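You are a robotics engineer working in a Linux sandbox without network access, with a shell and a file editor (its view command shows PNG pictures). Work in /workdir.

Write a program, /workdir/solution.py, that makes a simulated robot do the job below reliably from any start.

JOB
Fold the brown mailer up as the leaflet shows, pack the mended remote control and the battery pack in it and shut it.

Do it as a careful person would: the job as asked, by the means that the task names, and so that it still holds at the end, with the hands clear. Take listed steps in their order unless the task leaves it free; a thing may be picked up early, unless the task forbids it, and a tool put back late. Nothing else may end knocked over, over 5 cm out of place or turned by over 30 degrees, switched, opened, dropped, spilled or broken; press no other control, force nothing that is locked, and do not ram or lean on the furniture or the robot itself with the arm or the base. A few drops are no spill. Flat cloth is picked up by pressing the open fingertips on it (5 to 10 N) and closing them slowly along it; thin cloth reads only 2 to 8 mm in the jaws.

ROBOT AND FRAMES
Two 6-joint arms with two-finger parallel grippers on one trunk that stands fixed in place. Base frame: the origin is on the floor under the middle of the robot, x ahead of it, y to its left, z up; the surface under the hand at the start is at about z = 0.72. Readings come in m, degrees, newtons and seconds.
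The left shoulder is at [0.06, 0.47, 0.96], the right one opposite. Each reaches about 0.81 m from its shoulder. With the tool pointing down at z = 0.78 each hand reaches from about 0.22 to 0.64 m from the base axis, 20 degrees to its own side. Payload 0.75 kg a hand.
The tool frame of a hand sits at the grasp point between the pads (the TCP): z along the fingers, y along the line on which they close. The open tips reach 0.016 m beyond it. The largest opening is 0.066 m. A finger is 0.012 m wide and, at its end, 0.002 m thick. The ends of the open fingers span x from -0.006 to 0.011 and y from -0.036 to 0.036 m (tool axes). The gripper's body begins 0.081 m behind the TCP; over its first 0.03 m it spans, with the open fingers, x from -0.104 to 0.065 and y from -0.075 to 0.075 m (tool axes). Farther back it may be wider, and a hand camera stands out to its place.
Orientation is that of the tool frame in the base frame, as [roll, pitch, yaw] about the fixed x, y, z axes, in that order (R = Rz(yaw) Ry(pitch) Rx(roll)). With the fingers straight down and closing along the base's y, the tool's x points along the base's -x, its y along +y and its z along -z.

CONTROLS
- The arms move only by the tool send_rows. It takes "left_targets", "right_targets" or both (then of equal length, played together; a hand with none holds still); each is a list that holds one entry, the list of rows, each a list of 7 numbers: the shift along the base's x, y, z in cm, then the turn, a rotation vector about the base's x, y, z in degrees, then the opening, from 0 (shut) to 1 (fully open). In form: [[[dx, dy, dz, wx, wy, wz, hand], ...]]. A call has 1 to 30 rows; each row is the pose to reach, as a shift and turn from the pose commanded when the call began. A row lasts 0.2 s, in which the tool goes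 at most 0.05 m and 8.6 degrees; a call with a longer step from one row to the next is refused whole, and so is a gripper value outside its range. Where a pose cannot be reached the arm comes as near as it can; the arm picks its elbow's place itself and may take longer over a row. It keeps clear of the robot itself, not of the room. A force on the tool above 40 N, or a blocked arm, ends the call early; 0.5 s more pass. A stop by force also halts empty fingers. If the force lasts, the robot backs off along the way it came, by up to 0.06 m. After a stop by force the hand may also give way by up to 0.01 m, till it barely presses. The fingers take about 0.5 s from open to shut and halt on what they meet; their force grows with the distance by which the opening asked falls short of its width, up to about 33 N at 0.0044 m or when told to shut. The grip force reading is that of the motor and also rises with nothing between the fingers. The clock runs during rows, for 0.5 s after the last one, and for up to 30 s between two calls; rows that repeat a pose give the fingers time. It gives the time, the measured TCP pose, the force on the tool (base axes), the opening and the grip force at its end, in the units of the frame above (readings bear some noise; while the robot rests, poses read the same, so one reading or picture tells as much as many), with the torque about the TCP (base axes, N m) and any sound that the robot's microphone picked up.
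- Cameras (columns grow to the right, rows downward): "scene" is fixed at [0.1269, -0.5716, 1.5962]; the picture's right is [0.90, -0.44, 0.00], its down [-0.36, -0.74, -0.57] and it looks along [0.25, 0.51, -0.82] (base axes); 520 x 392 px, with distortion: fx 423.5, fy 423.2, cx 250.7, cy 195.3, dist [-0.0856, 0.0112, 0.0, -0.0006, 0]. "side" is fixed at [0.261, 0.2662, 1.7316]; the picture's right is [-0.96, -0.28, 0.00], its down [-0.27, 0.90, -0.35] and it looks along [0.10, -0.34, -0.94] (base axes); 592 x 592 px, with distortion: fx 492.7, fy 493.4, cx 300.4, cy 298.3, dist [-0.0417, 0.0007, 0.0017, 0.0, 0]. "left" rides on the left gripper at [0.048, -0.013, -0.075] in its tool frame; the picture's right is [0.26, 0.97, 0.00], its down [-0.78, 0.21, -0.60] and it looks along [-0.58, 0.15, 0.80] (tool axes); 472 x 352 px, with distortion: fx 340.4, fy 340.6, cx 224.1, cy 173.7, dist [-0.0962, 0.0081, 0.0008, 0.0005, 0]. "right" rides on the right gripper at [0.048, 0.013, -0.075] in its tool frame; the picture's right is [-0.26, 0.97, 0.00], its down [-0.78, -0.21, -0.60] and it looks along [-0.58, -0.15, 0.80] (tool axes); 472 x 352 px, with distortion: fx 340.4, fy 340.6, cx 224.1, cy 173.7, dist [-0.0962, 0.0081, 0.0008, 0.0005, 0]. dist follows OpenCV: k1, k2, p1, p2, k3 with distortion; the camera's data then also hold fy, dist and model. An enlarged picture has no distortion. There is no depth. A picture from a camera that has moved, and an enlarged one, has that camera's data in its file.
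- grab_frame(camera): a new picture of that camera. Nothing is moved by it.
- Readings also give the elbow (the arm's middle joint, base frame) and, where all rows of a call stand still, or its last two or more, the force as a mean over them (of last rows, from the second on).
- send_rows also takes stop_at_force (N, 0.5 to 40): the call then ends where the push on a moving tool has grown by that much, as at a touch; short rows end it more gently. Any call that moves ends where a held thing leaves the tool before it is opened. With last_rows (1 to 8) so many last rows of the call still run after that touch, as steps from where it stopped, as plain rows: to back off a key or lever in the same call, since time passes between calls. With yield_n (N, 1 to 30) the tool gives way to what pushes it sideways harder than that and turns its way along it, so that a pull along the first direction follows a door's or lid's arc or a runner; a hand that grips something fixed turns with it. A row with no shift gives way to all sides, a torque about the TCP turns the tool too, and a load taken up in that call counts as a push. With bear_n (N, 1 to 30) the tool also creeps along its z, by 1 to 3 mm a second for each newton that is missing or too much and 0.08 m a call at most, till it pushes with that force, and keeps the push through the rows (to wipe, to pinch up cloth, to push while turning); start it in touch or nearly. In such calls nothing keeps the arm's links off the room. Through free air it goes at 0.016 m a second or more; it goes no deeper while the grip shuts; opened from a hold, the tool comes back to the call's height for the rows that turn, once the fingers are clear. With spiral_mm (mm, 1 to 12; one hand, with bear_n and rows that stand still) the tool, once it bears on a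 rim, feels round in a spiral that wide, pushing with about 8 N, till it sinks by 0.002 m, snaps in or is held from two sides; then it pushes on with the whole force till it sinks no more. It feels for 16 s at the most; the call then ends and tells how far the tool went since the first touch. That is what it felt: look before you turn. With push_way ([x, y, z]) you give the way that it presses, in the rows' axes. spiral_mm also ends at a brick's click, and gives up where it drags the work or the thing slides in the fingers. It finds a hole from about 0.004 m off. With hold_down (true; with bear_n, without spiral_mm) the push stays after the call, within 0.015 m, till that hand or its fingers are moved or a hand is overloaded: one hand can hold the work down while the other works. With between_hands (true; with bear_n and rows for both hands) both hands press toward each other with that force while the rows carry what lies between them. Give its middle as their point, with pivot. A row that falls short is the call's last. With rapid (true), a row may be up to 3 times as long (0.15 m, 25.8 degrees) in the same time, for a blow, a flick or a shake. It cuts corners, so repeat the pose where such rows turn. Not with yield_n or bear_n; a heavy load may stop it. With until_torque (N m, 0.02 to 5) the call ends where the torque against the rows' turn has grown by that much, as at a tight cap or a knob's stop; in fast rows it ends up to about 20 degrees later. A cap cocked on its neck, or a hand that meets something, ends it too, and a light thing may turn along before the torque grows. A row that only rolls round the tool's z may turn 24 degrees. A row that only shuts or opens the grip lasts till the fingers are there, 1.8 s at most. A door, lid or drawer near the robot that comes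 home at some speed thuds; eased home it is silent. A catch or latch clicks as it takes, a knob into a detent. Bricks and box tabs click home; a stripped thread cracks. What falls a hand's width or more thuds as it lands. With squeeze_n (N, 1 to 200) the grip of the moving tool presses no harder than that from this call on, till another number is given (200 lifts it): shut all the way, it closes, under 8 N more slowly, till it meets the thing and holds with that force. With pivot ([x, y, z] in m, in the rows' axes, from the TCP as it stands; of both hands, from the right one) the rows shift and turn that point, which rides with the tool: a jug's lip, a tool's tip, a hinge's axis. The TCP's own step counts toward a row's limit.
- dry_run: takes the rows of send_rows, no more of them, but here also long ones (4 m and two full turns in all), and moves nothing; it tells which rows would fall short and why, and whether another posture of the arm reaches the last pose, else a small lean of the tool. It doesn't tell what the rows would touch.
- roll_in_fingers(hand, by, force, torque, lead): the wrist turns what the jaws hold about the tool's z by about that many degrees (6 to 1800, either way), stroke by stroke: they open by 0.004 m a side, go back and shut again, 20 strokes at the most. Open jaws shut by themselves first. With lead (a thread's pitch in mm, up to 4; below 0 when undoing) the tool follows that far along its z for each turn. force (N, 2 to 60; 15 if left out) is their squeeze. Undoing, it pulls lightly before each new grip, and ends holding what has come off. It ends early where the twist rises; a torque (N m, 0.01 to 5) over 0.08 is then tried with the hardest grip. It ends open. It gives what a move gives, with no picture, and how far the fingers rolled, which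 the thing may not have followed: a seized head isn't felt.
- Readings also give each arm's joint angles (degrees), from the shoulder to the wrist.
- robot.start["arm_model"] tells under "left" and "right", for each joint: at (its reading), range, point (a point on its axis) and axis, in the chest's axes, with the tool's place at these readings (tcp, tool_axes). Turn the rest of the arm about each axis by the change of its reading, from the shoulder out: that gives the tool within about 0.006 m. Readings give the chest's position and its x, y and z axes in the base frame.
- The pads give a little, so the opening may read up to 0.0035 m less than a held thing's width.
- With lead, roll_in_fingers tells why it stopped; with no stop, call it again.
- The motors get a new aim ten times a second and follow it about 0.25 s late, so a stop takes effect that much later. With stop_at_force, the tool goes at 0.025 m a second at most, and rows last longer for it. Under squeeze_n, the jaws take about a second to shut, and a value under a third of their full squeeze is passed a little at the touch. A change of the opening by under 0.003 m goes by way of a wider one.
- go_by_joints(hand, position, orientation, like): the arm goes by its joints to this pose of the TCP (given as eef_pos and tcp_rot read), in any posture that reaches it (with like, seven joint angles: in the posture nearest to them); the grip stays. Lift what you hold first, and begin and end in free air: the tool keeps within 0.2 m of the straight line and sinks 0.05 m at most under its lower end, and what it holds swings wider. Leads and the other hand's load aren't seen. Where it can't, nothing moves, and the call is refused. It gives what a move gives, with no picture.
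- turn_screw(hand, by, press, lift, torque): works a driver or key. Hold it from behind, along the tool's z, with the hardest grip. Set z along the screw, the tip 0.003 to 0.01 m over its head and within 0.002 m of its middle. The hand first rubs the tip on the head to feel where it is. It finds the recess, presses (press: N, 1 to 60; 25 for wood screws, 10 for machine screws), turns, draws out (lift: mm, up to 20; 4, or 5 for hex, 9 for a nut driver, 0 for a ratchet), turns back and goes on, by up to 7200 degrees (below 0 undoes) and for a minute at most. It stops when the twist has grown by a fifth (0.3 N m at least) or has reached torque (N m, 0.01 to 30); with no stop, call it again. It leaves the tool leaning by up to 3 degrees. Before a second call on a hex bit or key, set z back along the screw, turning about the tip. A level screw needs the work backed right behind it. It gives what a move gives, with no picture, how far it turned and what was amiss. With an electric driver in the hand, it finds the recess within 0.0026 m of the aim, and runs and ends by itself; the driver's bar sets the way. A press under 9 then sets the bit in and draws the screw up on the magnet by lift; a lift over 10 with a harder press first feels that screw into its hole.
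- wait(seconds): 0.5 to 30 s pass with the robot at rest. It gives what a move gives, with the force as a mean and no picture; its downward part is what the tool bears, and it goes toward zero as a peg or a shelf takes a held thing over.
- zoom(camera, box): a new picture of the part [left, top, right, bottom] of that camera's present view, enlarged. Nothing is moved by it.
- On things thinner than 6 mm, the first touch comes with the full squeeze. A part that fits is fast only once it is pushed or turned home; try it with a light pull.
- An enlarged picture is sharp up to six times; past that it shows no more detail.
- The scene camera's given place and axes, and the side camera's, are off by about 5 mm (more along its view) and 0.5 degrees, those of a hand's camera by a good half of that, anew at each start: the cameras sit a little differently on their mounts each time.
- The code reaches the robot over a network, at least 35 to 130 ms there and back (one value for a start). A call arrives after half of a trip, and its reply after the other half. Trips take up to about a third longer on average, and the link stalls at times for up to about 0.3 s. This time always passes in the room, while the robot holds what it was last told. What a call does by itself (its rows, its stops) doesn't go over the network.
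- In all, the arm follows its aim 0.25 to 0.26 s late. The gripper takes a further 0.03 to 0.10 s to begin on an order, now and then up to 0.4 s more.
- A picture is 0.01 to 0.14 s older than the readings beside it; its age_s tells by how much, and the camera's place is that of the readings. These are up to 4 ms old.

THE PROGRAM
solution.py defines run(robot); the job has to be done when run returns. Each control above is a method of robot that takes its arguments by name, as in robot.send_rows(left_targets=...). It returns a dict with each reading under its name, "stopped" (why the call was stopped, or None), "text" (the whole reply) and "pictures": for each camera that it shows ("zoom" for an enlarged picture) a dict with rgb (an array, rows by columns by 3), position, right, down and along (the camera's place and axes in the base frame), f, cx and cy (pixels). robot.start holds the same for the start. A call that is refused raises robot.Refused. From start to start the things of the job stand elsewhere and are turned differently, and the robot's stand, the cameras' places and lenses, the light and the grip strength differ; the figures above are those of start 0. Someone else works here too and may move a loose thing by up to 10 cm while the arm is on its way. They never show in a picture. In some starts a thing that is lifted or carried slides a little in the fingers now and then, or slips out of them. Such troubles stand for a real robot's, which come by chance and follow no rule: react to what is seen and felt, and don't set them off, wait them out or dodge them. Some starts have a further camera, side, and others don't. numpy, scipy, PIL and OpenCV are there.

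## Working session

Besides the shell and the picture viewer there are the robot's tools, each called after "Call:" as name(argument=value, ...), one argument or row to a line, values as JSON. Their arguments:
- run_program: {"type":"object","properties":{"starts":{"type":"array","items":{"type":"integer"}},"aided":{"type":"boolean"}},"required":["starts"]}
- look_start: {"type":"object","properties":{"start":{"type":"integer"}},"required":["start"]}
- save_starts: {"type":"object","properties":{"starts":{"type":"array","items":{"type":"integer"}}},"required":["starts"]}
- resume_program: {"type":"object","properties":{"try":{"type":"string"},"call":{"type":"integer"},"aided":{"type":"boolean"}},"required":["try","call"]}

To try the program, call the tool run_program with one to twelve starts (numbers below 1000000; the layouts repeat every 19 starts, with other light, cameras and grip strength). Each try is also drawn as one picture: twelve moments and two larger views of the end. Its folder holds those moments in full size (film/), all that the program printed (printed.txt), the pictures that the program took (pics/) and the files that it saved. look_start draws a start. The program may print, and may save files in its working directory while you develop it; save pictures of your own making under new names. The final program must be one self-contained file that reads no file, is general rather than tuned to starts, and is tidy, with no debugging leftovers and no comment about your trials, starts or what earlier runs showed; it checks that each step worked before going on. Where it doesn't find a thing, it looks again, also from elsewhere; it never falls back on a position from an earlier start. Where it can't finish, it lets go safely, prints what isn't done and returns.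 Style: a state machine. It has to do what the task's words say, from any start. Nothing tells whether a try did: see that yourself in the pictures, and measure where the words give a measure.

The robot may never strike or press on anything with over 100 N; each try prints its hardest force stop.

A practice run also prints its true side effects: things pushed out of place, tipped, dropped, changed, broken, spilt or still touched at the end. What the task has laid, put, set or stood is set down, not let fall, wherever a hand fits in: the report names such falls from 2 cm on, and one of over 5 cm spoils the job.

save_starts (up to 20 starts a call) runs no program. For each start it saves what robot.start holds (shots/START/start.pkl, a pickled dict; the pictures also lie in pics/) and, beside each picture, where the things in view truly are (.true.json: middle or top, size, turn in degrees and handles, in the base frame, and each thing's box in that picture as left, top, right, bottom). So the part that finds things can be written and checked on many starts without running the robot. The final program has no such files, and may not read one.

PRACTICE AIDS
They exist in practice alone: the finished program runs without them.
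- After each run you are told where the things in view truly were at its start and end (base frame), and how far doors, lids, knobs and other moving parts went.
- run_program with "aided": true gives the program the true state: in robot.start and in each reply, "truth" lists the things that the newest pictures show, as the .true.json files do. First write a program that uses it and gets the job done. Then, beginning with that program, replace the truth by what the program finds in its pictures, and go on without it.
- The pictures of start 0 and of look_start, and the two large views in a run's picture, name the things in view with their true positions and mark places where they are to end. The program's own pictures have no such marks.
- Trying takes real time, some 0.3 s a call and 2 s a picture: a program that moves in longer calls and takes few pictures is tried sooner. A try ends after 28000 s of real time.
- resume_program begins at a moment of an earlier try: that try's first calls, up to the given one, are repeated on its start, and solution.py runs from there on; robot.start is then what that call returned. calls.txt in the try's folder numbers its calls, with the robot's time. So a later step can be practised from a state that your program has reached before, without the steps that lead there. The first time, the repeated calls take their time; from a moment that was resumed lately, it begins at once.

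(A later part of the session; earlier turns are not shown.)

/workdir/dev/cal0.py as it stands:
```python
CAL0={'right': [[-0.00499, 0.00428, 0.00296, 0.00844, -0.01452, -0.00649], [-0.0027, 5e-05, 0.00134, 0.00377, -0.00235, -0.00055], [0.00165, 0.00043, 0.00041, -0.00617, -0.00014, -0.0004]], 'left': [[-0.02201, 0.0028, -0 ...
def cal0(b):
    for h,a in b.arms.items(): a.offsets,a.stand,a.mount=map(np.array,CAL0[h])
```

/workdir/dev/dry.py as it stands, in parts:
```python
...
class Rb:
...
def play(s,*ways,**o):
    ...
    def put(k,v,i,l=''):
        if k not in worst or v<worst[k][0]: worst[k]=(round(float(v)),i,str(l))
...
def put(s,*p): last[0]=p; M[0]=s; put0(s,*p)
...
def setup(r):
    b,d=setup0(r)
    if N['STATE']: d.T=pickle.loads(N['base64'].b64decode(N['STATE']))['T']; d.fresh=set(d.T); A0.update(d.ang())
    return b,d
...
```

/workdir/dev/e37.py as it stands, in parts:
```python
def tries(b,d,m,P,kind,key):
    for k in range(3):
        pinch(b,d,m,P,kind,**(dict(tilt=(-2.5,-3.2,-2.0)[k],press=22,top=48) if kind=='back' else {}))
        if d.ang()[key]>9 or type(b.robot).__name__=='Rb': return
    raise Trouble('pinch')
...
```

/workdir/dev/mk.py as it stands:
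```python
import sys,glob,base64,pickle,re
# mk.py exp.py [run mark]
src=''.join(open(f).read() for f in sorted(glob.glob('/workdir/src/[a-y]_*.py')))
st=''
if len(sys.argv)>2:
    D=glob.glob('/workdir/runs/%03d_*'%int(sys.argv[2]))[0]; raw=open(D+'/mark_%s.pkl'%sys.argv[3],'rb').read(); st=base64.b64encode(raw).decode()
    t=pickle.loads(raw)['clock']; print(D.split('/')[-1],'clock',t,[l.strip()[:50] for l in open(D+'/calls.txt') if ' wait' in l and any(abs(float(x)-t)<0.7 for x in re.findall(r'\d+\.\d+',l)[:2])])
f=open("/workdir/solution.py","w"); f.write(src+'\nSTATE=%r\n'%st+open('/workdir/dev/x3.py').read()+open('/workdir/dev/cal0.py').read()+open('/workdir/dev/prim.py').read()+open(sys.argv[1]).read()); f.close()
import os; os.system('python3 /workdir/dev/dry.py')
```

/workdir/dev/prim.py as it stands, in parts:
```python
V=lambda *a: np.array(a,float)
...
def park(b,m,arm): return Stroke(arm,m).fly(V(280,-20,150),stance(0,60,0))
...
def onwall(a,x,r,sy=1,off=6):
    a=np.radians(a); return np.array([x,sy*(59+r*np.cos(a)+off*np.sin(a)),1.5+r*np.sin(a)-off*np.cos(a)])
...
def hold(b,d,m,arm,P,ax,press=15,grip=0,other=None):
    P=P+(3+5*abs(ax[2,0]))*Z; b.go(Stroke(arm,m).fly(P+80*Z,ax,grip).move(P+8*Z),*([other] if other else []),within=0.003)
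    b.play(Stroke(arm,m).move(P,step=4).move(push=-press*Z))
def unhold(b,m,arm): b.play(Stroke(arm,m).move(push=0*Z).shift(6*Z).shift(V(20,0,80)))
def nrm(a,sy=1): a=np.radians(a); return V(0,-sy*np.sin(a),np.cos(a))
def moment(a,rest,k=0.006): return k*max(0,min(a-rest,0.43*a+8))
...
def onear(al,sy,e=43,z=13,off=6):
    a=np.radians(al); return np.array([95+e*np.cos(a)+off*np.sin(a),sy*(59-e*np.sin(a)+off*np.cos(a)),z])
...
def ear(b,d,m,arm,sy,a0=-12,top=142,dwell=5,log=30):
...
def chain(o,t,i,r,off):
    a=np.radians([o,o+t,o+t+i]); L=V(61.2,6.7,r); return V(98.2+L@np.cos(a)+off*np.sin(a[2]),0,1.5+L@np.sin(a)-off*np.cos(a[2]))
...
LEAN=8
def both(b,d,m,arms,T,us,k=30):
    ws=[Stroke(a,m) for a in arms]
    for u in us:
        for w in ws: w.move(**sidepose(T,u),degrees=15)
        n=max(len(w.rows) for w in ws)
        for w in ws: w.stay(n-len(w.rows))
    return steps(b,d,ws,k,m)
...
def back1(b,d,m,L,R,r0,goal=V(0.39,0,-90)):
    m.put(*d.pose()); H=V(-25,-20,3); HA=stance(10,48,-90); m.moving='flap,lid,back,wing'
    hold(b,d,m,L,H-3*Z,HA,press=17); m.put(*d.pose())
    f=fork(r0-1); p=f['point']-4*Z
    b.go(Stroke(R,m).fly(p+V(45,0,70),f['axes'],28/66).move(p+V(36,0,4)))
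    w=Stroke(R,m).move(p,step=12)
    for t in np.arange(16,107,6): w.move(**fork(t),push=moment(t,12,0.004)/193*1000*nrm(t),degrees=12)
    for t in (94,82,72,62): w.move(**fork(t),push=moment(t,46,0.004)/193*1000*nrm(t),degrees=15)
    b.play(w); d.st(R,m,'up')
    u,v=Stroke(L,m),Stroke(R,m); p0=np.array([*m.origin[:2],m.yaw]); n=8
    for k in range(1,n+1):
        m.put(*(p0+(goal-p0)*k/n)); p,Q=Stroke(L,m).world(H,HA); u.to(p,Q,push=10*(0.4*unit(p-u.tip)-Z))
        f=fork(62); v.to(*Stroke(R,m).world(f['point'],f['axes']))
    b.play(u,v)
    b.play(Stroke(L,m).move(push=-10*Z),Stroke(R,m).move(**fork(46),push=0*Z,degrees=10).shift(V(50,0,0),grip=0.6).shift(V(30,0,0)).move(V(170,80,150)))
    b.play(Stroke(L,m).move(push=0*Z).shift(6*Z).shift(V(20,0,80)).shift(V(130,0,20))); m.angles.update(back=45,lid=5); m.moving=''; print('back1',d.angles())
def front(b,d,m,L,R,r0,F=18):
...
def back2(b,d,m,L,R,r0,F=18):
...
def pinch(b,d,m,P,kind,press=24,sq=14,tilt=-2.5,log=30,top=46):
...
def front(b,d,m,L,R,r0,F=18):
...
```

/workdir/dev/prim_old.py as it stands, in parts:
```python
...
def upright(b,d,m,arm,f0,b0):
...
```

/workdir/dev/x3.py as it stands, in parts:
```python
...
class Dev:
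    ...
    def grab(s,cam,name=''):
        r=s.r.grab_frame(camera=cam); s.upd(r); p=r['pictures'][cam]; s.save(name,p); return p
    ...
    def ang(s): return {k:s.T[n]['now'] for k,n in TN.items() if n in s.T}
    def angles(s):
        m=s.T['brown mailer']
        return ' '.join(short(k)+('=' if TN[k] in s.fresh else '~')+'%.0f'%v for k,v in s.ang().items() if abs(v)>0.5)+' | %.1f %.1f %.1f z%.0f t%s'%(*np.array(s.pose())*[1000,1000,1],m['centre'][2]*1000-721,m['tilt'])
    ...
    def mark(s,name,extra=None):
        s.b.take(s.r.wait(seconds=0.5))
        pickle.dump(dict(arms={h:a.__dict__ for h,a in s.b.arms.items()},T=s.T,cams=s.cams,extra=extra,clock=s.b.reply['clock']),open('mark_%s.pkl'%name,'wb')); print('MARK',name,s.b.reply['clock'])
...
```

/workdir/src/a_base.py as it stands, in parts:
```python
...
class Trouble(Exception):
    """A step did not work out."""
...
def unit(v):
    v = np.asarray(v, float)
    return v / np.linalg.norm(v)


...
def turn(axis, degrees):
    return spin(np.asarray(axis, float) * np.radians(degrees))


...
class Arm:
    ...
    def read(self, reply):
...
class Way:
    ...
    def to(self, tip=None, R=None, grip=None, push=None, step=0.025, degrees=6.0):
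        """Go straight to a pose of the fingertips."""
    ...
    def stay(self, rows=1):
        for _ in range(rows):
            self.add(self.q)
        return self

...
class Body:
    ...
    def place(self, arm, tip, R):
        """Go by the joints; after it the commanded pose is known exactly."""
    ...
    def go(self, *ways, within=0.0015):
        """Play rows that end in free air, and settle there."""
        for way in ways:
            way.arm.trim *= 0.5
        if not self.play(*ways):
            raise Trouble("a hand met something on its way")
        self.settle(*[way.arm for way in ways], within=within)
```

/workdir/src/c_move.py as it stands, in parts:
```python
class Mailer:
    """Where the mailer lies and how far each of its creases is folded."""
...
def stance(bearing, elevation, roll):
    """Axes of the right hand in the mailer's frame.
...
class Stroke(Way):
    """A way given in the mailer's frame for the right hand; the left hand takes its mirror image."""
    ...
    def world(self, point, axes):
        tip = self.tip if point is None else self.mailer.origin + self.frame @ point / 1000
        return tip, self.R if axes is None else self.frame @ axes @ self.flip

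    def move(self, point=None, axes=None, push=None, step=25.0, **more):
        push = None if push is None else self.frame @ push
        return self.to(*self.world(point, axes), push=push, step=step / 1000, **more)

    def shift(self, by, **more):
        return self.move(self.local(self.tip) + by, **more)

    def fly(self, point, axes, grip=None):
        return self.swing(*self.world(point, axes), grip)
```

Call:
resume_program(
  try="022_start0",
  call=12,
  aided=true,
)

```text
start 0: the program crashed; ended at 56 s after 27 calls; force stops 0; side effects: none; picture: runs/059_start0/film.png
truly, at the start (base frame, m): brown mailer middle [0.339, 0.045, 0.721], turned -97.0 degrees; mended remote control middle [0.27, -0.321, 0.728], turned -86.0 degrees; brown mailer inside top [0.343, 0.044, 0.723], turned -97.0 degrees; battery pack middle [0.475, -0.362, 0.728], turned -88.0 degrees; brown mailer back wall middle [0.428, 0.034, 0.721], turned to -0.0 degrees (shut 90.0, open 0.0); brown mailer front wall middle [0.25, 0.055, 0.721], turned to 0.0 degrees (shut 90.0, open 0.0); brown mailer left outer wall middle [0.354, 0.173, 0.721], turned to -0.0 degrees (shut 90.0, open 0.0); brown mailer right outer wall middle [0.324, -0.083, 0.721], turned to -0.0 degrees (shut 90.0, open 0.0); brown mailer left back ear middle [0.441, 0.155, 0.721], turned to 0.0 degrees (shut 90.0, open 0.0); brown mailer right back ear middle [0.412, -0.086, 0.721], turned to 0.0 degrees (shut 90.0, open 0.0); brown mailer left front ear middle [0.265, 0.175, 0.721], turned to -0.0 degrees (shut 90.0, open 0.0); brown mailer left wall top middle [0.358, 0.206, 0.721], turned to 0.0 degrees (shut 90.0, open 0.0); brown mailer right front ear middle [0.237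, -0.065, 0.721], turned to -0.0 degrees (shut 90.0, open 0.0); brown mailer lid middle [0.515, 0.024, 0.721], turned to -0.0 degrees (shut 90.0, open 0.0); brown mailer right wall top middle [0.32, -0.117, 0.721], turned to 0.0 degrees (shut 90.0, open 0.0); brown mailer right inner wall middle [0.316, -0.15, 0.721], turned to 0.0 degrees (shut 90.0, open 0.0)
truly, at the end (base frame, m): brown mailer middle [0.331, 0.003, 0.722], turned -96.0 degrees; mended remote control middle [0.27, -0.321, 0.728], turned -86.0 degrees; brown mailer inside top [0.335, 0.002, 0.723], turned -96.0 degrees; battery pack middle [0.475, -0.362, 0.728], turned -88.0 degrees; brown mailer right back ear middle [0.405, -0.127, 0.722], turned to 1.0 degrees (shut 90.0, open 0.0); brown mailer right outer wall middle [0.317, -0.125, 0.722], turned to 0.0 degrees (shut 90.0, open 0.0); brown mailer right lid wing middle [0.496, -0.126, 0.722], turned to 0.3 degrees (shut 90.0, open 0.0); brown mailer back wall middle [0.42, -0.007, 0.722], turned to 0.1 degrees (shut 90.0, open 0.0); brown mailer right wall top middle [0.313, -0.159, 0.722], turned to 0.4 degrees (shut 90.0, open 0.0); brown mailer right inner wall middle [0.309, -0.192, 0.722], turned to -0.0 degrees (shut 90.0, open 0.0); brown mailer lid middle [0.507, -0.017, 0.722], turned to -0.0 degrees (shut 90.0, open 0.0); brown mailer left inner wall middle [0.352, 0.198, 0.722], turned to -0.0 degrees (shut 90.0, open 0.0); brown mailer right front ear middle [0.23, -0.108, 0.722], turned to 0.6 degrees (shut 90.0, open 0.0); brown mailer left wall top middle [0.349, 0.165, 0.722], turned to 0.4 degrees (shut 90.0, open 0.0); brown mailer tuck flap middle [0.591, -0.026, 0.722], turned to -0.1 degrees (shut 90.0, open 0.0);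 brown mailer front wall middle [0.242, 0.013, 0.722], turned to 0.1 degrees (shut 90.0, open 0.0)
truly, parts that move: brown mailer back wall turns from 90 (shut) to 0 (open) degrees: -0 at the start, -0 to 11.3 on the way, 0.1 at the end; brown mailer front wall turns from 90 (shut) to 0 (open) degrees: 0 at the start, 0 to 0.1 on the way, 0.1 at the end; brown mailer left outer wall turns from 90 (shut) to 0 (open) degrees: -0 at the start, -0 to -0 on the way, -0 at the end; brown mailer right outer wall turns from 90 (shut) to 0 (open) degrees: -0 at the start, -0 to 0.3 on the way, 0 at the end; brown mailer left back ear turns from 90 (shut) to 0 (open) degrees: 0 at the start, 0 to 0.1 on the way, 0.1 at the end; brown mailer right back ear turns from 90 (shut) to 0 (open) degrees: 0 at the start, 0 to 7.6 on the way, 1 at the end; brown mailer left front ear turns from 90 (shut) to 0 (open) degrees: -0 at the start, -0 to -0 on the way, 0 at the end; brown mailer left wall top turns from 90 (shut) to 0 (open) degrees: 0 at the start, 0 to 0.4 on the way, 0.4 at the end
    60.4 back=9 325.2 3.9 z1
    43.4 326.0 z1
    42.6 325.1 3.2 z1
pinch back False 60.5 42.6 324.4 z0
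    59.9 back=11 329.3 3.4 z1
    43.3 330.3 3.7 z1
    42.4 329.7 3.3 z1
pinch back False 60.2 42.4 328.3 z1
    60.2 back=11 330.9 3.2 z1
    43.9 330.9 3.2 z1
    43.2 330.8 3.1 z1
pinch back False 60.5 43.2 330.9 z1
Traceback (most recent call last):
  File "solution.py", line 725, in run
    tries(b,d,m,R,'back','back'); b.play(Stroke(R,m).shift(V(90,0,30)))
    ~~~~~^^^^^^^^^^^^^^^^^^^^^^^
  File "solution.py", line 721, in tries
    raise Trouble('pinch')
<run_path>.Trouble: pinch
```

```bash
cd /workdir
cat >> dev/prim.py <<'E'
def fork(t,x=62,r=193):
    el=np.interp(t,[6,12,25,40,60,80,100,120,140,160,176],[35,26,15,8,5,0,0,-8,-14,-23,-35]); lag=np.interp(t,[60,120,176],[0,15,0]); be=np.interp(t,[25,60],[-8,0])
    w=np.interp(t,[6,14,150,176],[40,28,28,18]); x=x+np.interp(t,[150,176],[0,5])
    Q=turn(X,t)@stance(be,el,-90+lag); u=Q[:,1]*np.sign(Q[:,1]@nrm(t))
    return dict(point=onwall(t,x,r,off=2+max(0,20*np.tan(np.radians(el-5))))+u*w/2,axes=Q,grip=w/66)
def backH(b,d,m,L,R,press=22,tilt=-2.5,top=11,goal=V(0.385,0,-90)):
    m.put(*d.pose()); m.moving='flap,lid,back,wing'
    T=turn(Z,-4); n=T@-Y; T0=turn(np.cross(-n,Z),tilt); c=T0@n; ax=T0@T@stance(0,92,0); A=V(105,117.4,3)+63.5*n
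    def pose(t,half): T=turn(np.cross(-n,Z),t); return A+5*abs(ax[2,0])*Z-T@c*(half+1),T@ax
    p,Q=pose(0,33); f=fork(5.5)
    b.go(Stroke(L,m).fly(p+40*Z,Q,1).move(p+7*Z),Stroke(R,m).fly(f['point']+V(45,0,50),f['axes'],f['grip']).move(f['point']+V(34,0,0)),within=0.0007)
    b.play(Stroke(L,m).move(p,step=4).move(push=-press*Z))
    b.play(Stroke(L,m).move(*pose(0,31),grip=60/66).stay().move(*pose(0,30),grip=45/66).stay(2),squeeze_n=13); o0=L.opening*1000; print('closed',o0,d.angles())
    u,v=Stroke(L,m),Stroke(R,m)
    for a in (2,5,8,top): u.move(*pose(a,o0/2))
    v.stay(5).move(f['point'],step=17).move(**fork(9),degrees=10).move(**fork(13),degrees=10)
    b.play(u,v); print('in',L.opening*1000,d.angles())
    p,Q=pose(top,33); H=V(-25,-20,3); HA=stance(10,48,-90)
    b.play(Stroke(L,m).move(p,Q,grip=1,push=-4*Z).stay().move(push=0*Z).shift(12*Z-3*n).shift(50*Z-30*n),squeeze_n=200); print('off',d.angles())
    if L.lost: b.place(L,*L.pose())
    m.put(*d.pose()); hold(b,d,m,L,H-3*Z,HA,press=17); m.put(*d.pose()); d.grab('scene')
    w=Stroke(R,m)
    for t in np.arange(16,107,6): w.move(**fork(t),push=moment(t+6,0,0.005)/193*1000*nrm(t),degrees=12)
    for t in (94,82,72,62): w.move(**fork(t),push=moment(t,46,0.004)/193*1000*nrm(t),degrees=15)
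    b.play(w); d.st(R,m,'up')
    if d.ang()['back']<40 and type(b.robot).__name__!='Rb': raise Trouble('back')
    u,v=Stroke(L,m),Stroke(R,m); p0=np.array([*m.origin[:2],m.yaw]); n=8
    for k in range(1,n+1):
        m.put(*(p0+(goal-p0)*k/n)); p,Q=Stroke(L,m).world(H,HA); u.to(p,Q,push=10*(0.4*unit(p-u.tip)-Z))
        f=fork(62); v.to(*Stroke(R,m).world(f['point'],f['axes']))
    b.play(u,v)
    b.play(Stroke(L,m).move(push=-10*Z),Stroke(R,m).move(**fork(46),push=0*Z,degrees=10).shift(V(50,0,0),grip=0.6).shift(V(30,0,0)).move(V(170,80,150)))
    b.play(Stroke(L,m).move(push=0*Z).shift(6*Z).shift(V(20,0,80)).shift(V(130,0,20))); m.angles.update(back=45,lid=5); m.moving=''; print('back1',d.angles())
E
python3 - <<'E'
e=open('/workdir/dev/e37.py').read()
e=e.replace("""    tries(b,d,m,R,'back','back'); b.play(Stroke(R,m).shift(V(90,0,30)))
    back1(b,d,m,L,R,max(11,d.ang()['back']),goal=V(0.385,0,-90))
""","""    backH(b,d,m,L,R)
""")
open('/workdir/dev/e38.py','w').write(e)
E
python3 dev/mk.py dev/e38.py 22 a | cut -c1-250
```

```text
line [758, 733] of 9 {'rroom': (6, 6, '[ 28.  64.  61.  77.  41. 157.]')}
line [760, 659] of 29 {'rroom': (6, 2, '[ 22.  64.  63. 106.  64. 103.]')}
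line [762, 544, 318] of 9 {'l:Lw': (7, 0, 'fing')}
line [766, 588] of 12 {'l:lid': (3, 11, 'fing'), 'l:Lw': (3, 11, 'fing')}
dry ok, about 201 s
022_start0 clock 16.3 ['12 16.3 s wait']
```

Call:
resume_program(
  try="022_start0",
  call=12,
  aided=true,
)

```text
start 0: the program ran to its end; ended at 307 s after 123 calls; force stops 0; side effects: none; picture: runs/060_start0/film.png
truly, at the start (base frame, m): brown mailer middle [0.339, 0.045, 0.721], turned -97.0 degrees; mended remote control middle [0.27, -0.321, 0.728], turned -86.0 degrees; brown mailer inside top [0.343, 0.044, 0.723], turned -97.0 degrees; battery pack middle [0.475, -0.362, 0.728], turned -88.0 degrees; brown mailer back wall middle [0.428, 0.034, 0.721], turned to -0.0 degrees (shut 90.0, open 0.0); brown mailer front wall middle [0.25, 0.055, 0.721], turned to 0.0 degrees (shut 90.0, open 0.0); brown mailer left outer wall middle [0.354, 0.173, 0.721], turned to -0.0 degrees (shut 90.0, open 0.0); brown mailer right outer wall middle [0.324, -0.083, 0.721], turned to -0.0 degrees (shut 90.0, open 0.0); brown mailer left back ear middle [0.441, 0.155, 0.721], turned to 0.0 degrees (shut 90.0, open 0.0); brown mailer right back ear middle [0.412, -0.086, 0.721], turned to 0.0 degrees (shut 90.0, open 0.0); brown mailer left front ear middle [0.265, 0.175, 0.721], turned to -0.0 degrees (shut 90.0, open 0.0); brown mailer left wall top middle [0.358, 0.206, 0.721], turned to 0.0 degrees (shut 90.0, open 0.0); brown mailer right front ear middle [0.237, -0.065, 0.721], turned to -0.0 degrees (shut 90.0, open 0.0); brown mailer lid middle [0.515, 0.024, 0.721], turned to -0.0 degrees (shut 90.0, open 0.0); brown mailer right wall top middle [0.32, -0.117, 0.721], turned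 to 0.0 degrees (shut 90.0, open 0.0); brown mailer right inner wall middle [0.316, -0.15, 0.721], turned to 0.0 degrees (shut 90.0, open 0.0)
truly, at the end (base frame, m): brown mailer middle [0.379, -0.002, 0.721], turned -85.0 degrees; mended remote control middle [0.27, -0.321, 0.728], turned -86.0 degrees; brown mailer inside top [0.383, -0.002, 0.723], turned -85.0 degrees; battery pack middle [0.475, -0.362, 0.728], turned -88.0 degrees; brown mailer right inner wall middle [0.394, -0.197, 0.73], turned to -0.3 degrees (shut 90.0, open 0.0); brown mailer left inner wall middle [0.363, 0.192, 0.73], turned to -0.4 degrees (shut 90.0, open 0.0); brown mailer right lid wing middle [0.449, -0.106, 0.841], turned to -1.0 degrees (shut 90.0, open 0.0); brown mailer right wall top middle [0.392, -0.164, 0.722], turned to 14.4 degrees (shut 90.0, open 0.0); brown mailer left lid wing middle [0.432, 0.112, 0.841], turned to -1.4 degrees (shut 90.0, open 0.0); brown mailer left wall top middle [0.366, 0.16, 0.722], turned to 13.4 degrees (shut 90.0, open 0.0); brown mailer right front ear middle [0.351, -0.11, 0.752], turned to 67.0 degrees (shut 90.0, open 0.0); brown mailer right outer wall middle [0.389, -0.131, 0.721], turned to 0.0 degrees (shut 90.0, open 0.0); brown mailer right back ear middle [0.421, -0.1, 0.751], turned to 77.0 degrees (shut 90.0, open 0.0); brown mailer left front ear middle [0.334, 0.1, 0.752], turned to 66.8 degrees (shut 90.0, open 0.0); brown mailer left outer wall middle [0.368, 0.126, 0.722], turned to 0.0 degrees (shut 90.0, open 0.0); brown mailer left back ear middle [0.405, 0.103, 0.751], turned to 73.1 degrees (shut 90.0, open 0.0)
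truly, parts that move: brown mailer back wall turns from 90 (shut) to 0 (open) degrees: -0 at the start, -0 to 149.2 on the way, 88.7 at the end; brown mailer front wall turns from 90 (shut) to 0 (open) degrees: 0 at the start, 0 to 147.1 on the way, 87.7 at the end; brown mailer left outer wall turns from 90 (shut) to 0 (open) degrees: -0 at the start, -0.2 to 0.9 on the way, 0 at the end; brown mailer right outer wall turns from 90 (shut) to 0 (open) degrees: -0 at the start, -0.2 to 0.2 on the way, 0 at the end; brown mailer left back ear turns from 90 (shut) to 0 (open) degrees: 0 at the start, -31.8 to 139.3 on the way, 73.1 at the end; brown mailer right back ear turns from 90 (shut) to 0 (open) degrees: 0 at the start, -14.4 to 145.9 on the way, 77 at the end; brown mailer left front ear turns from 90 (shut) to 0 (open) degrees: -0 at the start, -28.2 to 146.4 on the way, 66.8 at the end; brown mailer left wall top turns from 90 (shut) to 0 (open) degrees: 0 at the start, 0 to 26.9 on the way, 13.4 at the end
 2.5] op 0.0 | front=87 back=83 Rfe=-13 Rbe=146 Lfe=-13 Lbe=-14 366.4 z1
ear r tip [147.   22.   27.5] miss [-0.1  0.2 -0.5] F [-0.4  2.7 -2.5] op 0.0 | front~87 back~83 Rfe=-13 Rbe=77 Lfe=-13 Lbe=-14 366.5 z1
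  0 r tip [ 63.  -31.7  13.3] miss [-1.8 -3.8  0.3] F [ 1.9 -0.9  2.3] op 0.0 | front=83 back=82 Rfe=146 Rbe=77 Lfe=-13 Lbe=-14 366.4 z1
ear r tip [146.1 -21.2  27.3] miss [-0.9  0.5 -0.7] F [-2.7  1.8 -3.6] op 0.0 | front~83 back~82 Rfe=78 Rbe=77 Lfe=-13 Lbe=-14 366.4 z1
  0 l tip [57.  19.3 11.9] miss [-7.8 -8.5 -1.1] F [ 2.3 -2.1  1.9] op 0.0 | front=83 back=83 Rfe=77 Rbe=77 Lfe=-13 Lbe=139 366.3 z1
ear l tip [139.7  13.3  27.4] miss [-7.3 -8.4 -0.6] F [-2.4  3.  -2.9] op 0.0 | front~83 back~83 Rfe=77 Rbe=77 Lfe=-13 Lbe=74 366.3 z1
  0 l tip [ 62.6 -31.1  13.7] miss [-2.2 -3.3  0.7] F [ 2.3 -1.7  2.4] op 0.0 | front=82 back=82 Rfe=77 Rbe=77 Lfe=146 Lbe=74 366.4 z1
ear l tip [146.9 -19.3  28. ] miss [-0.1  2.5  0. ] F [-2.2  2.3 -3.6] op 0.0 | front~82 back~82 Rfe=77 Rbe=77 Lfe=77 Lbe=74 366.4 z1
front in l tip [ 24.7 -41.5  50.2] miss [-0.3 -0.3 -0.2] F [ 4.4 -5.8  2.5] op 30.7 | front=92 back=82 Rfe=77 Rbe=77 Lfe=77 Lbe=74 367.2 z1
front off l tip [ 48.9 -55.4 109.2] miss [-1.1  3.   0.8] F [-3.9  2.  -1.7] op 35.9 | front=88 back~82 Rfe=77 Rbe=77 Lfe=77 Lbe=74 367.7 z1
back in l tip [77.6 62.5 46.3] miss [-0.4  1.9  2.4] F [-2.2  5.6 -2.8] op 0.0 | front~88 back=92 Rfe=77 Rbe=77 Lfe=77 Lbe=74 364.9 z1
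back off l tip [201.7 113.2  76.8] miss [1.7 3.2 1.8] F [-0.8  4.3 -2.7] op 0.0 | front~88 back=89 Rfe=77 Rbe=77 Lfe~77 Lbe=74 364.8 z1
front~88 back~89 lid~1 flap~1 Rfe=77 Rbe=77 Rw=1 Rt=1 Lfe=77 Lbe=74 Lw=2 Lt=1 | 365.0 1.6 -85.1 z1 t0
MARK g 236.8
    60.3 front=88 back=89 lid=1 Rt=16 Ri=12 Lt=1 363.0 z0
    44.0 front=88 back=92 lid=-2 Rt=9 Ri=-1 Lt=1 367.3 z0
pinch side False 61.5 44.0 front=88 back=88 Rt=9 Ri=-1 Lt=1 367.7 z0
    60.0 front=88 back=88 Rt=28 Ri=7 Lt=1 365.0 z0
    42.8 front=88 back=92 lid=-2 Rt=14 Lt=1 368.8 z0
pinch side False 61.2 42.8 front=88 back=89 Rt=14 Lt=1 370.1 z0
    59.2 front=88 back=88 Rt=14 Lt=15 Li=12 367.4 z0
    44.9 front=88 back=92 lid=-1 Rt=14 Lt=8 Li=-1 372.4 z1
pinch side False 60.2 44.9 front=88 back=89 Rt=14 Lt=8 Li=-1 375.1 z0
    57.6 front=88 back=88 Rt=14 Lt=27 Li=8 370.9 z0
    47.8 front=89 back=92 Rt=14 Lt=13 376.9 z1
pinch side False 59.2 47.8 front=88 back=89 Rt=14 Lt=13 378.9 z0
front~88 back~89 flap~1 Rfe=67 Rbe=77 Rw=-1 Rt=14 Lfe=67 Lbe=73 Lw=-1 Lt=13 | 378.7 -2.2 -85.4 z0 t0
MARK h 307.1
```

```bash
cd /workdir && head -20 runs/060_start0/printed.txt | cut -c1-200; grep wait runs/060_start0/calls.txt
```

```text
closed 61.199999999999996 322.8 3.8 z1
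in 61.0 back=10 lid=1 322.3 z1
off back=3 lid=3 319.7 z7
up r tip [ 60.7 139.  175.7] miss [-0.2 -0.1 -1.9] F [ 1.3 -3.3  1.5] op 28.1 | front=1 back=59 lid=4 319.7 z0
back1 front=1 back~38 lid~3 381.0 z0
    59.0 front=24 back~38 lid~3 378.0 z0
    58.4 front=42 back=37 lid~3 378.5 z1
pinch front True 59.8 58.4 front=16 back~37 lid~3 380.2 z0
MARK d 69.6
150 r tip [23.6 -6.4 27.3] miss [-1.4 -2.1  0. ] F [-3.5 -3.1 13.9] op 26.6 | front=147 back=36 387.0 z0
front front=87 back~36 387.0 z1
over r tip [  64.6 -100.   117.5] miss [-0.8 -2.  -0.8] F [-0.6  1.9  2.2] op 28.3 | front=87 back~36 lid=9 Lt=1 386.6 z1
above l tip [23.2 36.6 48.3] miss [-1.8 -0.7  2.8] F [-3.8  5.  -2.1] op 0.0 | front=87 back=135 lid=8 Lt=1 385.3 z3
press l tip [29.6 18.5 26.5] miss [ 4.6 -0.7 -2.4] F [-6.7  5.5 15.3] op 0.0 | front=87 back=149 lid=3 Lt=1 381.1 z0
back r tip [171.   47.5 196.6] miss [-1.   0.4  0.2] F [-1.5  2.6 -3.3] op 52.9 | front~87 back=88 lid=2 Lt=1 374.9 z0
MARK e 147.3
  0 r tip [63.7 30.7 14.2] miss [-1.1  2.9  1.2] F [ 2.4 -3.4  2.5] op 0.0 | front=87 back=83 Rfe=-13 Rbe=146 Lfe=-13 Lbe=-14 366.4 z1
ear r tip [147.   22.   27.5] miss [-0.1  0.2 -0.5] F [-0.4  2.7 -2.5] op 0.0 | front~87 back~83 Rfe=-13 Rbe=77 Lfe=-13 Lbe=-14 366.5 z1
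  0 r tip [ 63.  -31.7  13.3] miss [-1.8 -3.8  0.3] F [ 1.9 -0.9  2.3] op 0.0 | front=83 back=82 Rfe=146 Rbe=77 Lfe=-13 Lbe=-14 366.4 z1
ear r tip [146.1 -21.2  27.3] miss [-0.9  0.5 -0.7] F [-2.7  1.8 -3.6] op 0.0 | front~83 back~82 Rfe=78 Rbe=77 Lfe=-13 Lbe=-14 366.4 z1
12 16.5 s wait
37 69.6 s wait
45 97.5 s wait
55 135.2 s wait
61 147.3 s wait
95 236.8 s wait
135 307.1 s wait
```

View /workdir/runs/060_start0/film.png

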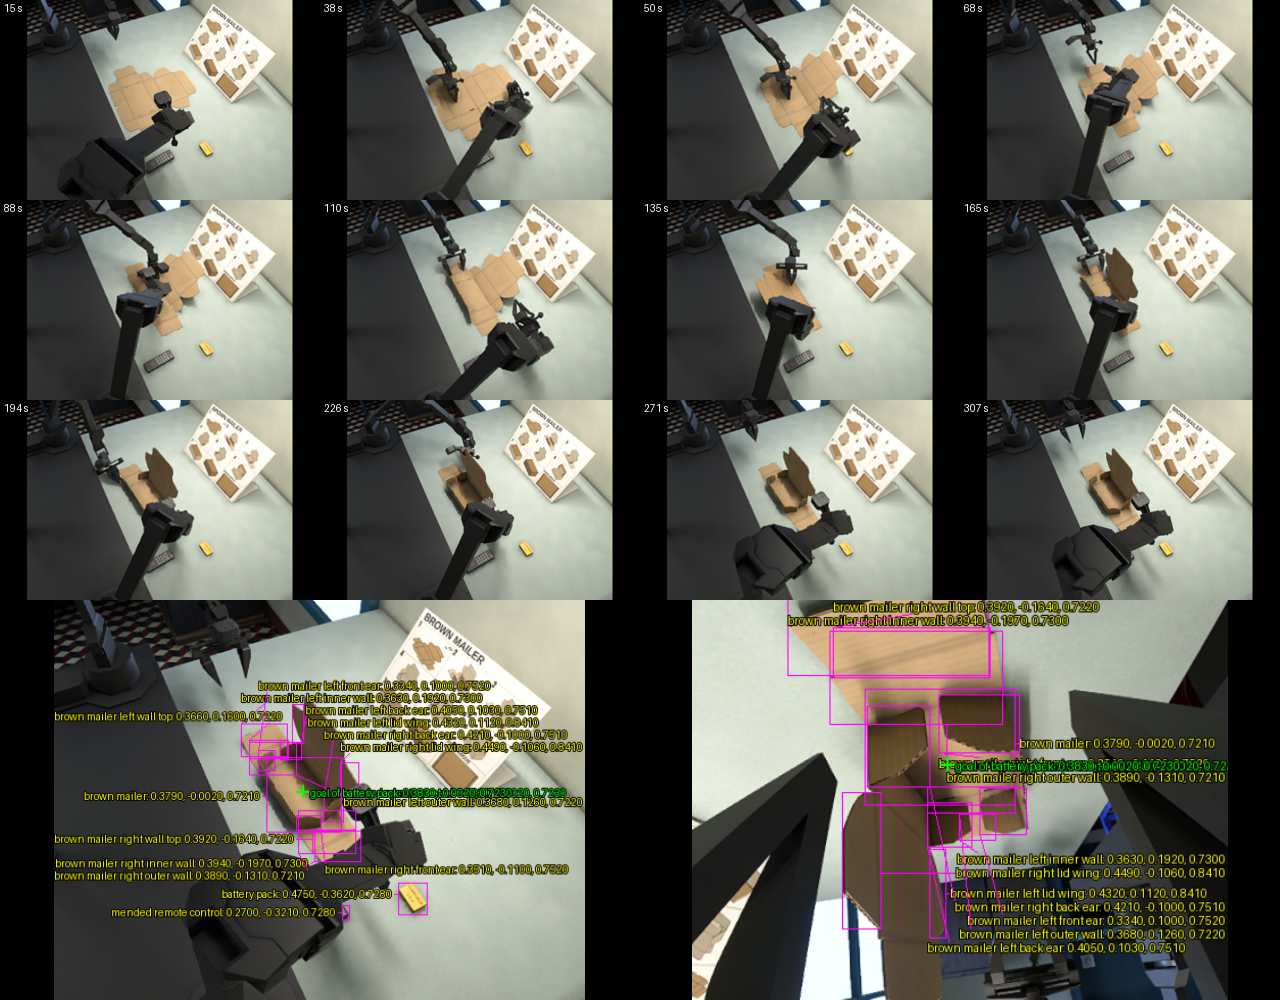

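```bash
cd /workdir
grep -n -A14 "^SIDE1" dev/prim_old.py | cut -c1-220 | tail -40; cat runs/05[1345]_start0/printed.txt | grep -E "^ +[0-9]+ [lr] tip" | cut -c1-200 | tail -32
```

```text
246:SIDE1=np.array([(0,0,15,47,80,0,-3,0),(3,3,30,47,80,0,-4.5,0),(15,8,36,47,80,0,-2.5,0),(30,10,34,47,80,0,-1.8,0),(45,10,33,47,79,0,-1.5,0),(58,10,31,45,79,0,-1.3,0),(67,10,29,33,78,0,-1.3,0),(76,8,26,22,76,0,-1.5,0),
247- (92,14,36,17,70,0,-5,-2),(92,35,42,17,70,0,-5,-5),(92,55,44,17,70,0,-3,-7),(91,75,44,17,70,0,-1,-8)],float)
248-SIDE2=np.array([(50,38,20,45,76,0,-1,0),(70,46,27,45,72,0,-1.5,0),(88,52,30,45,68,0,-2,-0.5),(90,62,38,45,68,104,-1,-2.5),(90,74,45,45,72,101,0,-3),(90,82,58,45,79,99.7,0,-4),(90,86,76,45,86,99.7,0,-5),(90,88,92,45,9
249-def sidepose(T,u,y=-8):
250-    o,t,i,r,el,Ax,Fx,Fz=[np.interp(u,np.arange(len(T)),c) for c in T.T]; phi=o+t+i; deep=58.4-r
251-    ax=turn(Z,np.interp(phi,[60,140],[-8,0]))@stance(0,el,-90); e=np.radians(el); down=V(np.sin(e),0,-np.cos(e))
252-    B=chain(o,t,i,58.4,1.5)+V(2.2+deep*np.tan(np.radians(el-65)),0,-deep) if phi<103 else chain(o,t,i,r,np.interp(phi,[103,180,225,270],[3.7,2.5,2,1.5]))
253-    w=np.clip((Ax-B[0])/down[0],0,66)
254-    return dict(point=B+down*w/2+y*Y,axes=ax,grip=w/66,push=V(Fx,0,Fz))
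255-def both(b,d,m,arms,T,us,k=30):
256-    ws=[Stroke(a,m) for a in arms]
257-    for u in us:
258-        for w in ws: w.move(**sidepose(T,u),degrees=15)
259-        n=max(len(w.rows) for w in ws)
260-        for w in ws: w.stay(n-len(w.rows))
  0 r tip [72.9 -9.3 60.2] miss [-1.9 -1.3  2.5] F [-3.4  0.9  9.6] op 0.0 | front~85 back~92 Ro=92 Rt=56 Ri=60 Lo=93 Lt=56 Li=56 z0
  0 r tip [137.7  -8.3  87.4] miss [-0.8 -0.3  1.4] F [ 3.  -2.2  0.6] op 66.1 | front~85 back~92 Ro=58 Rt=31 Ri=38 Lo=58 Lt=32 Li=41 z0
  2 r tip [102.2  -7.7  74.7] miss [-0.3  0.3  1.2] F [ 2.4 -1.3  2.1] op 66.2 | front~85 back~92 Ro=75 Rt=37 Ri=45 Lo=76 Lt=36 Li=46 z0
  4 r tip [81.8 -7.3 54.7] miss [0.9 0.7 0.3] F [ 3.1 -1.4  2.9] op 55.9 | front=74 back~92 Ro=83 Rt=46 Ri=56 Lo=86 Lt=44 Li=56 z0
  6 r tip [77.6 -7.1 43.7] miss [-0.9  0.9  3.5] F [ 0.9 -0.5  6.6] op 48.6 | front=74 back~92 Ro=90 Rt=34 Ri=82 Lo=87 Lt=49 Li=70 z0
  8 r tip [80.9 -6.9 34.9] miss [0. 0. 0.] F [-1.1  1.6  2.1] op 38.6 | front=75 back~92 Ro=90 Rt=35 Ri=99 Lo=89 Lt=41 Li=91 z0
```

```bash
cd /workdir && cat >> dev/prim.py <<'E'
def earpose(al,sy):
    be=np.interp(al,[0,45,90,125,160],[18,16,0,-8,-10] if sy>0 else [-8,-8,0,2,10]); el=np.interp(al,[0,45,90,125,160],[42,45,47,47,47] if sy>0 else [40,42,44,44,38])
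    return dict(point=onear(al,sy,off=np.interp(al,[0,60,125,160],[9,5,5,7])),axes=stance(be,el,-90 if sy>0 else np.interp(al,[0,90],[-35,-90])))
def sidepose(T,u,y=-6):
    o,t,i,r,el,Ax,Fx,Fz=[np.interp(u,np.arange(len(T)),c) for c in T.T]; phi=o+t+i; deep=58.4-r
    ax=turn(X,np.interp(phi,[40,110],[0,LEAN]))@turn(Z,np.interp(phi,[60,140],[-8,0]))@stance(0,el,-90); e=np.radians(el); down=V(np.sin(e),0,-np.cos(e))
    B=chain(o,t,i,58.4,1.5)+V(2.2+deep*np.tan(np.radians(el-65)),0,-deep) if phi<103 else chain(o,t,i,r,np.interp(phi,[103,180,225,270],[3.7,2.5,2,1.5]))
    w=np.clip((Ax-B[0])/down[0],0,66)
    return dict(point=B+down*w/2+y*Y,axes=ax,grip=w/66,push=V(Fx,0,Fz))
SIDE3=np.array([(0,14,0,45,78,0,-3,0),(12,20,0,45,78,0,-3,1),(27,26,0,45,76,0,-2.5,0.5),(42,36,0,45,74,0,-2,0),(46,68,0,45,72,150,-2.3,-1),(50,100,0,45,70,147,-1.5,-2.3),
 (65,100,0,45,70,133,-1.3,-2.5),(80,96,0,45,72,118,-1,-2.7),(88,93,4,45,76,106,-1,-3.5),(90,92,25,45,82,102,-1,-4),(90,91,50,45,87,100.5,-1,-4),(90,90,72,45,90,100,-1,-4),(90,90,90,45,90,99.7,0,-5)],float)
def only(d,*keys):
    if not hasattr(d,'angles0'): d.angles0=d.angles
    d.angles=lambda:' '.join(w for w in d.angles0().split() if w.split('=')[0].split('~')[0] in keys or not keys or w[0] in 'z' or w[0].isdigit() and len(w)==5)
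def tries(b,d,m,P,kind,key):
    for k in range(3):
        pinch(b,d,m,P,kind,tilt=(-2.5,-3.2,-2.0)[k])
        if d.ang()[key]>9 or type(b.robot).__name__=='Rb': return
    raise Trouble('pinch')
E
cat > dev/e39.py <<'E'
def run(robot):
    b,d=setup(robot); cal0(b); L,R=b.left,b.right; m=Mailer(*d.pose())
    only(d,'front','back','Rt','Lt','Ri','Li')
    tries(b,d,m,R,'side',('top',1)); b.play(park(b,m,R)); tries(b,d,m,L,'side',('top',-1)); m.angles.update({('top',1):15,('top',-1):15})
    only(d,'front','back')
    backH(b,d,m,L,R)
    tries(b,d,m,R,'front','front'); d.mark('d')
    front(b,d,m,L,R,max(10,d.ang()['front'])); back2(b,d,m,L,R,np.clip(d.ang()['back'],36,52))
    only(d,'front','back','Rfe','Rbe','Lfe','Lbe','Rt','Lt')
    m.put(*d.pose()); hold(b,d,m,L,V(154,0,0),stance(0,46,0),press=18,grip=1); d.mark('e'); m.put(*d.pose())
    ear(b,d,m,R,1); ear(b,d,m,R,-1)
    unhold(b,m,L); hold(b,d,m,R,V(154,0,0),stance(0,46,0),press=18,grip=1); m.put(*d.pose())
    ear(b,d,m,L,1); ear(b,d,m,L,-1); m.put(*d.pose())
    upright(b,d,m,L,80,80); unhold(b,m,R); b.play(park(b,m,L),park(b,m,R)); d.grab('side'); print(d.angles0()); d.mark('g')
    only(d,'front','back','Ro','Rt','Ri','Lo','Lt','Li'); m.put(*d.pose()); m.moving='outer,top,inner'; f=sidepose(SIDE3,0)
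    b.go(*[Stroke(a,m).fly(f['point']+V(8,0,60),f['axes'],0).move(f['point']+V(8,0,2)) for a in (R,L)],within=0.001)
    for u in range(0,12,2):
        if not both(b,d,m,(R,L),SIDE3,np.arange(u,u+2,0.34)+0.3): break
        if u==6: d.mark('h')
    d.grab('side'); print(d.angles0(),b.clicks); d.mark('i')
E
python3 dev/mk.py dev/e39.py 22 a | cut -c1-250
```

```text
line [774, 733] of 9 {'rroom': (6, 6, '[ 28.  64.  61.  77.  41. 157.]')}
line [776, 655, 545] of 3 {'l:Li': (7, 1, 'fing')}
line [776, 659] of 29 {'rroom': (5, 2, '[ 22.  65.  62. 106.  63. 105.]')}
line [776, 661] of 17 {'l:Li': (7, 0, 'fing')}
line [778, 544, 318] of 9 {'l:Lw': (7, 0, 'fing')}
line [778, 545] of 3 {'l:Li': (7, 1, 'fing')}
line [779, 570, 516] of 21 {'r:Rw': (4, 6, 'rail')}
line [780, 546] of 6 {'l:Li': (7, 0, 'fing')}
line [780, 544, 318] of 23 {'r:Ri': (3, 0, 'fing')}
line [780, 545] of 3 {'r:Ri': (7, 1, 'fing')}
line [781, 570, 516] of 21 {'l:Lw': (4, 6, 'rail')}
line [782, 588] of 12 {'l:lid': (3, 11, 'fing'), 'l:Lw': (3, 11, 'fing')}
line [782, 546] of 6 {'r:Ri': (7, 0, 'fing')}
line [786, 600, 516] of 6 {'r:Rfe': (3, 5, 'fing'), 'l:Lfe': (3, 5, 'fing')}
line [786, 600, 516] of 6 {'r:Rfe': (3, 5, 'fing'), 'l:Lfe': (3, 5, 'fing')}
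dry ok, about 211 s
022_start0 clock 16.3 ['12 16.3 s wait']
```

```bash
cd /workdir && python3 - <<'E'
s=open('dev/prim.py').read()
i=s.rfind("[18,16,0,-8,-10]"); s=s[:i]+"[16,9,0,-8,-10]"+s[i+len("[18,16,0,-8,-10]"):]
s=s.replace("[42,45,47,47,47]","[40,44,47,47,47]")
open('dev/prim.py','w').write(s)
E
python3 dev/mk.py dev/e39.py 22 a | cut -c1-250 | grep -v "(7,"
```

```text
line [774, 733] of 9 {'rroom': (6, 6, '[ 28.  64.  61.  77.  41. 157.]')}
line [776, 659] of 29 {'rroom': (5, 2, '[ 22.  65.  62. 106.  63. 105.]')}
line [780, 544, 318] of 23 {'r:Ri': (3, 0, 'fing')}
line [782, 588] of 12 {'l:lid': (3, 11, 'fing'), 'l:Lw': (3, 11, 'fing')}
line [786, 600, 516] of 6 {'r:Rfe': (3, 5, 'fing'), 'l:Lfe': (3, 5, 'fing')}
line [786, 600, 516] of 6 {'r:Rfe': (3, 5, 'fing'), 'l:Lfe': (3, 5, 'fing')}
dry ok, about 211 s
022_start0 clock 16.3 ['12 16.3 s wait']
```

Call:
resume_program(
  try="022_start0",
  call=12,
  aided=true,
)

```text
start 0: the program crashed; ended at 153 s after 60 calls; force stops 1, the hardest at 42 N; side effects: post box right inner is still touched; post box flap is still touched; picture: runs/061_start0/film.png
truly, at the start (base frame, m): brown mailer middle [0.339, 0.045, 0.721], turned -97.0 degrees; mended remote control middle [0.27, -0.321, 0.728], turned -86.0 degrees; brown mailer inside top [0.343, 0.044, 0.723], turned -97.0 degrees; battery pack middle [0.475, -0.362, 0.728], turned -88.0 degrees; brown mailer back wall middle [0.428, 0.034, 0.721], turned to -0.0 degrees (shut 90.0, open 0.0); brown mailer front wall middle [0.25, 0.055, 0.721], turned to 0.0 degrees (shut 90.0, open 0.0); brown mailer left outer wall middle [0.354, 0.173, 0.721], turned to -0.0 degrees (shut 90.0, open 0.0); brown mailer right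 outer wall middle [0.324, -0.083, 0.721], turned to -0.0 degrees (shut 90.0, open 0.0); brown mailer left back ear middle [0.441, 0.155, 0.721], turned to 0.0 degrees (shut 90.0, open 0.0); brown mailer right back ear middle [0.412, -0.086, 0.721], turned to 0.0 degrees (shut 90.0, open 0.0); brown mailer left front ear middle [0.265, 0.175, 0.721], turned to -0.0 degrees (shut 90.0, open 0.0); brown mailer left wall top middle [0.358, 0.206, 0.721], turned to 0.0 degrees (shut 90.0, open 0.0); brown mailer right front ear middle [0.237, -0.065, 0.721], turned to -0.0 degrees (shut 90.0, open 0.0); brown mailer lid middle [0.515, 0.024, 0.721], turned to -0.0 degrees (shut 90.0, open 0.0); brown mailer right wall top middle [0.32, -0.117, 0.721], turned to 0.0 degrees (shut 90.0, open 0.0); brown mailer right inner wall middle [0.316, -0.15, 0.721], turned to 0.0 degrees (shut 90.0, open 0.0)
truly, at the end (base frame, m): brown mailer middle [0.387, -0.253, 0.806], turned 177.0 degrees; mended remote control middle [0.27, -0.321, 0.728], turned -86.0 degrees; brown mailer inside top [0.386, -0.257, 0.805], turned 177.0 degrees; battery pack middle [0.469, -0.38, 0.728], turned -89.0 degrees; brown mailer lid middle [0.367, -0.415, 0.753], turned to 12.9 degrees (shut 90.0, open 0.0); brown mailer left lid wing middle [0.473, -0.423, 0.746], turned to 35.5 degrees (shut 90.0, open 0.0); brown mailer tuck flap middle [0.362, -0.499, 0.751], turned to 4.3 degrees (shut 90.0, open 0.0); brown mailer back wall middle [0.374, -0.329, 0.764], turned to 21.0 degrees (shut 90.0, open 0.0); brown mailer left back ear middle [0.493, -0.337, 0.752], turned to 23.4 degrees (shut 90.0, open 0.0); brown mailer right lid wing middle [0.26, -0.41, 0.774], turned to 0.5 degrees (shut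 90.0, open 0.0); brown mailer left outer wall middle [0.513, -0.264, 0.788], turned to 13.6 degrees (shut 90.0, open 0.0); brown mailer left wall top middle [0.546, -0.271, 0.789], turned to 17.9 degrees (shut 90.0, open 0.0); brown mailer right back ear middle [0.256, -0.321, 0.787], turned to 0.0 degrees (shut 90.0, open 0.0); brown mailer front wall middle [0.4, -0.221, 0.866], turned to 84.7 degrees (shut 90.0, open 0.0); brown mailer left inner wall middle [0.576, -0.283, 0.798], turned to 0.7 degrees (shut 90.0, open 0.0); brown mailer left front ear middle [0.519, -0.222, 0.846], turned to -15.8 degrees (shut 90.0, open 0.0)
truly, parts that move: brown mailer back wall turns from 90 (shut) to 0 (open) degrees: -0 at the start, -0 to 58.7 on the way, 21 at the end; brown mailer front wall turns from 90 (shut) to 0 (open) degrees: 0 at the start, 0 to 142.4 on the way, 84.7 at the end; brown mailer left outer wall turns from 90 (shut) to 0 (open) degrees: -0 at the start, -0.1 to 35.5 on the way, 13.6 at the end; brown mailer right outer wall turns from 90 (shut) to 0 (open) degrees: -0 at the start, -0.3 to 0.7 on the way, 0.1 at the end; brown mailer left back ear turns from 90 (shut) to 0 (open) degrees: 0 at the start, 0 to 47.9 on the way, 23.4 at the end; brown mailer right back ear turns from 90 (shut) to 0 (open) degrees: 0 at the start, 0 to 0 on the way, 0 at the end; brown mailer left front ear turns from 90 (shut) to 0 (open) degrees: -0 at the start, -36.1 to 1.3 on the way, -15.8 at the end; brown mailer left wall top turns from 90 (shut) to 0 (open) degrees: 0 at the start, 0 to 40.5 on the way, 17.9 at the end
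    61.1 Rt=16 Ri=12 319.4 z0
    48.6 Rt=13 Ri=-1 319.2 z1
pinch side False 62.4 48.6 Rt=13 Ri=-1 317.9 z1
    58.6 Rt=13 Ri=-1 Lt=17 Li=12 315.1 z0
    56.0 Rt=13 Ri=-1 Lt=40 Li=13 315.1 z0
pinch side True 59.9 56.0 Rt=13 Ri=-1 Lt=15 Li=-1 316.8 z1
closed 62.1 317.4 z1
in 61.400000000000006 back=11 317.9 z1
off back=3 315.9 z7
up r tip [ 60.7 138.8 175.8] miss [-0.2 -0.3 -1.9] F [ 1.3 -2.9  2. ] op 27.9 | front=1 back=59 316.1 z0
back1 front~1 back=37 377.0 z0
    61.1 front=24 back~37 373.8 z0
    59.6 front=43 back=37 373.7 z0
pinch front True 61.7 59.6 front=16 back~37 375.3 z0
MARK d 106.4
150 r tip [ 24.  -15.7  22.7] miss [ -1.  -11.4  -4.6] F [-0.4 -6.8 16.1] op 26.9 | front=142 back=35 384.1 z0
stopped: stopped in row 4 (right hand): the held thing left the tool; the commanded pose is now the measured one
front front=88 back=34 406.1 z1
stopped: stopped in row 1 (right hand): the force on the tool passed its limit at 42 N (the readings are from after the stop); the commanded pose is now the measured one
Traceback (most recent call last):
  File "solution.py", line 776, in run
    front(b,d,m,L,R,max(10,d.ang()['front'])); back2(b,d,m,L,R,np.clip(d.ang()['back'],36,52))
                                               ~~~~~^^^^^^^^^^^^^^^^^^^^^^^^^^^^^^^^^^^^^^^^^^
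  File "solution.py", line 658, in back2
    for t in np.linspace(r0+8,140,13): w.move(**fork(t),push=mom(t,r0,95,0.3)/193*1000*nrm(t),degrees=15)
                                       ~~~~~~^^^^^^^^^^^^^^^^^^^^^^^^^^^^^^^^^^^^^^^^^^^^^^^^^^^^^^^^^^^^
  File "solution.py", line 419, in move
    return self.to(*self.world(point, axes), push=push, step=step / 1000, **more)
           ~~~~~~~^^^^^^^^^^^^^^^^^^^^^^^^^^^^^^^^^^^^^^^^^^^^^^^^^^^^^^^^^^^^^^^
  File "solution.py", line 215, in to
    self.add(self.arm.joints_for(self.tip + (tip - self.tip) * s, spin(about * s) @ self.R))
    ~~~~~~~~^^^^^^^^^^^^^^^^^^^^^^^^^^^^^^^^^^^^^^^^^^^^^^^^^^^^^^^^^^^^^^^^^^^^^^^^^^^^^^^^
  File "solution.py", line 199, in add
    raise Trouble("the %s arm cannot reach there" % self.arm.name)
<run_path>.Trouble: the right arm cannot reach there
```

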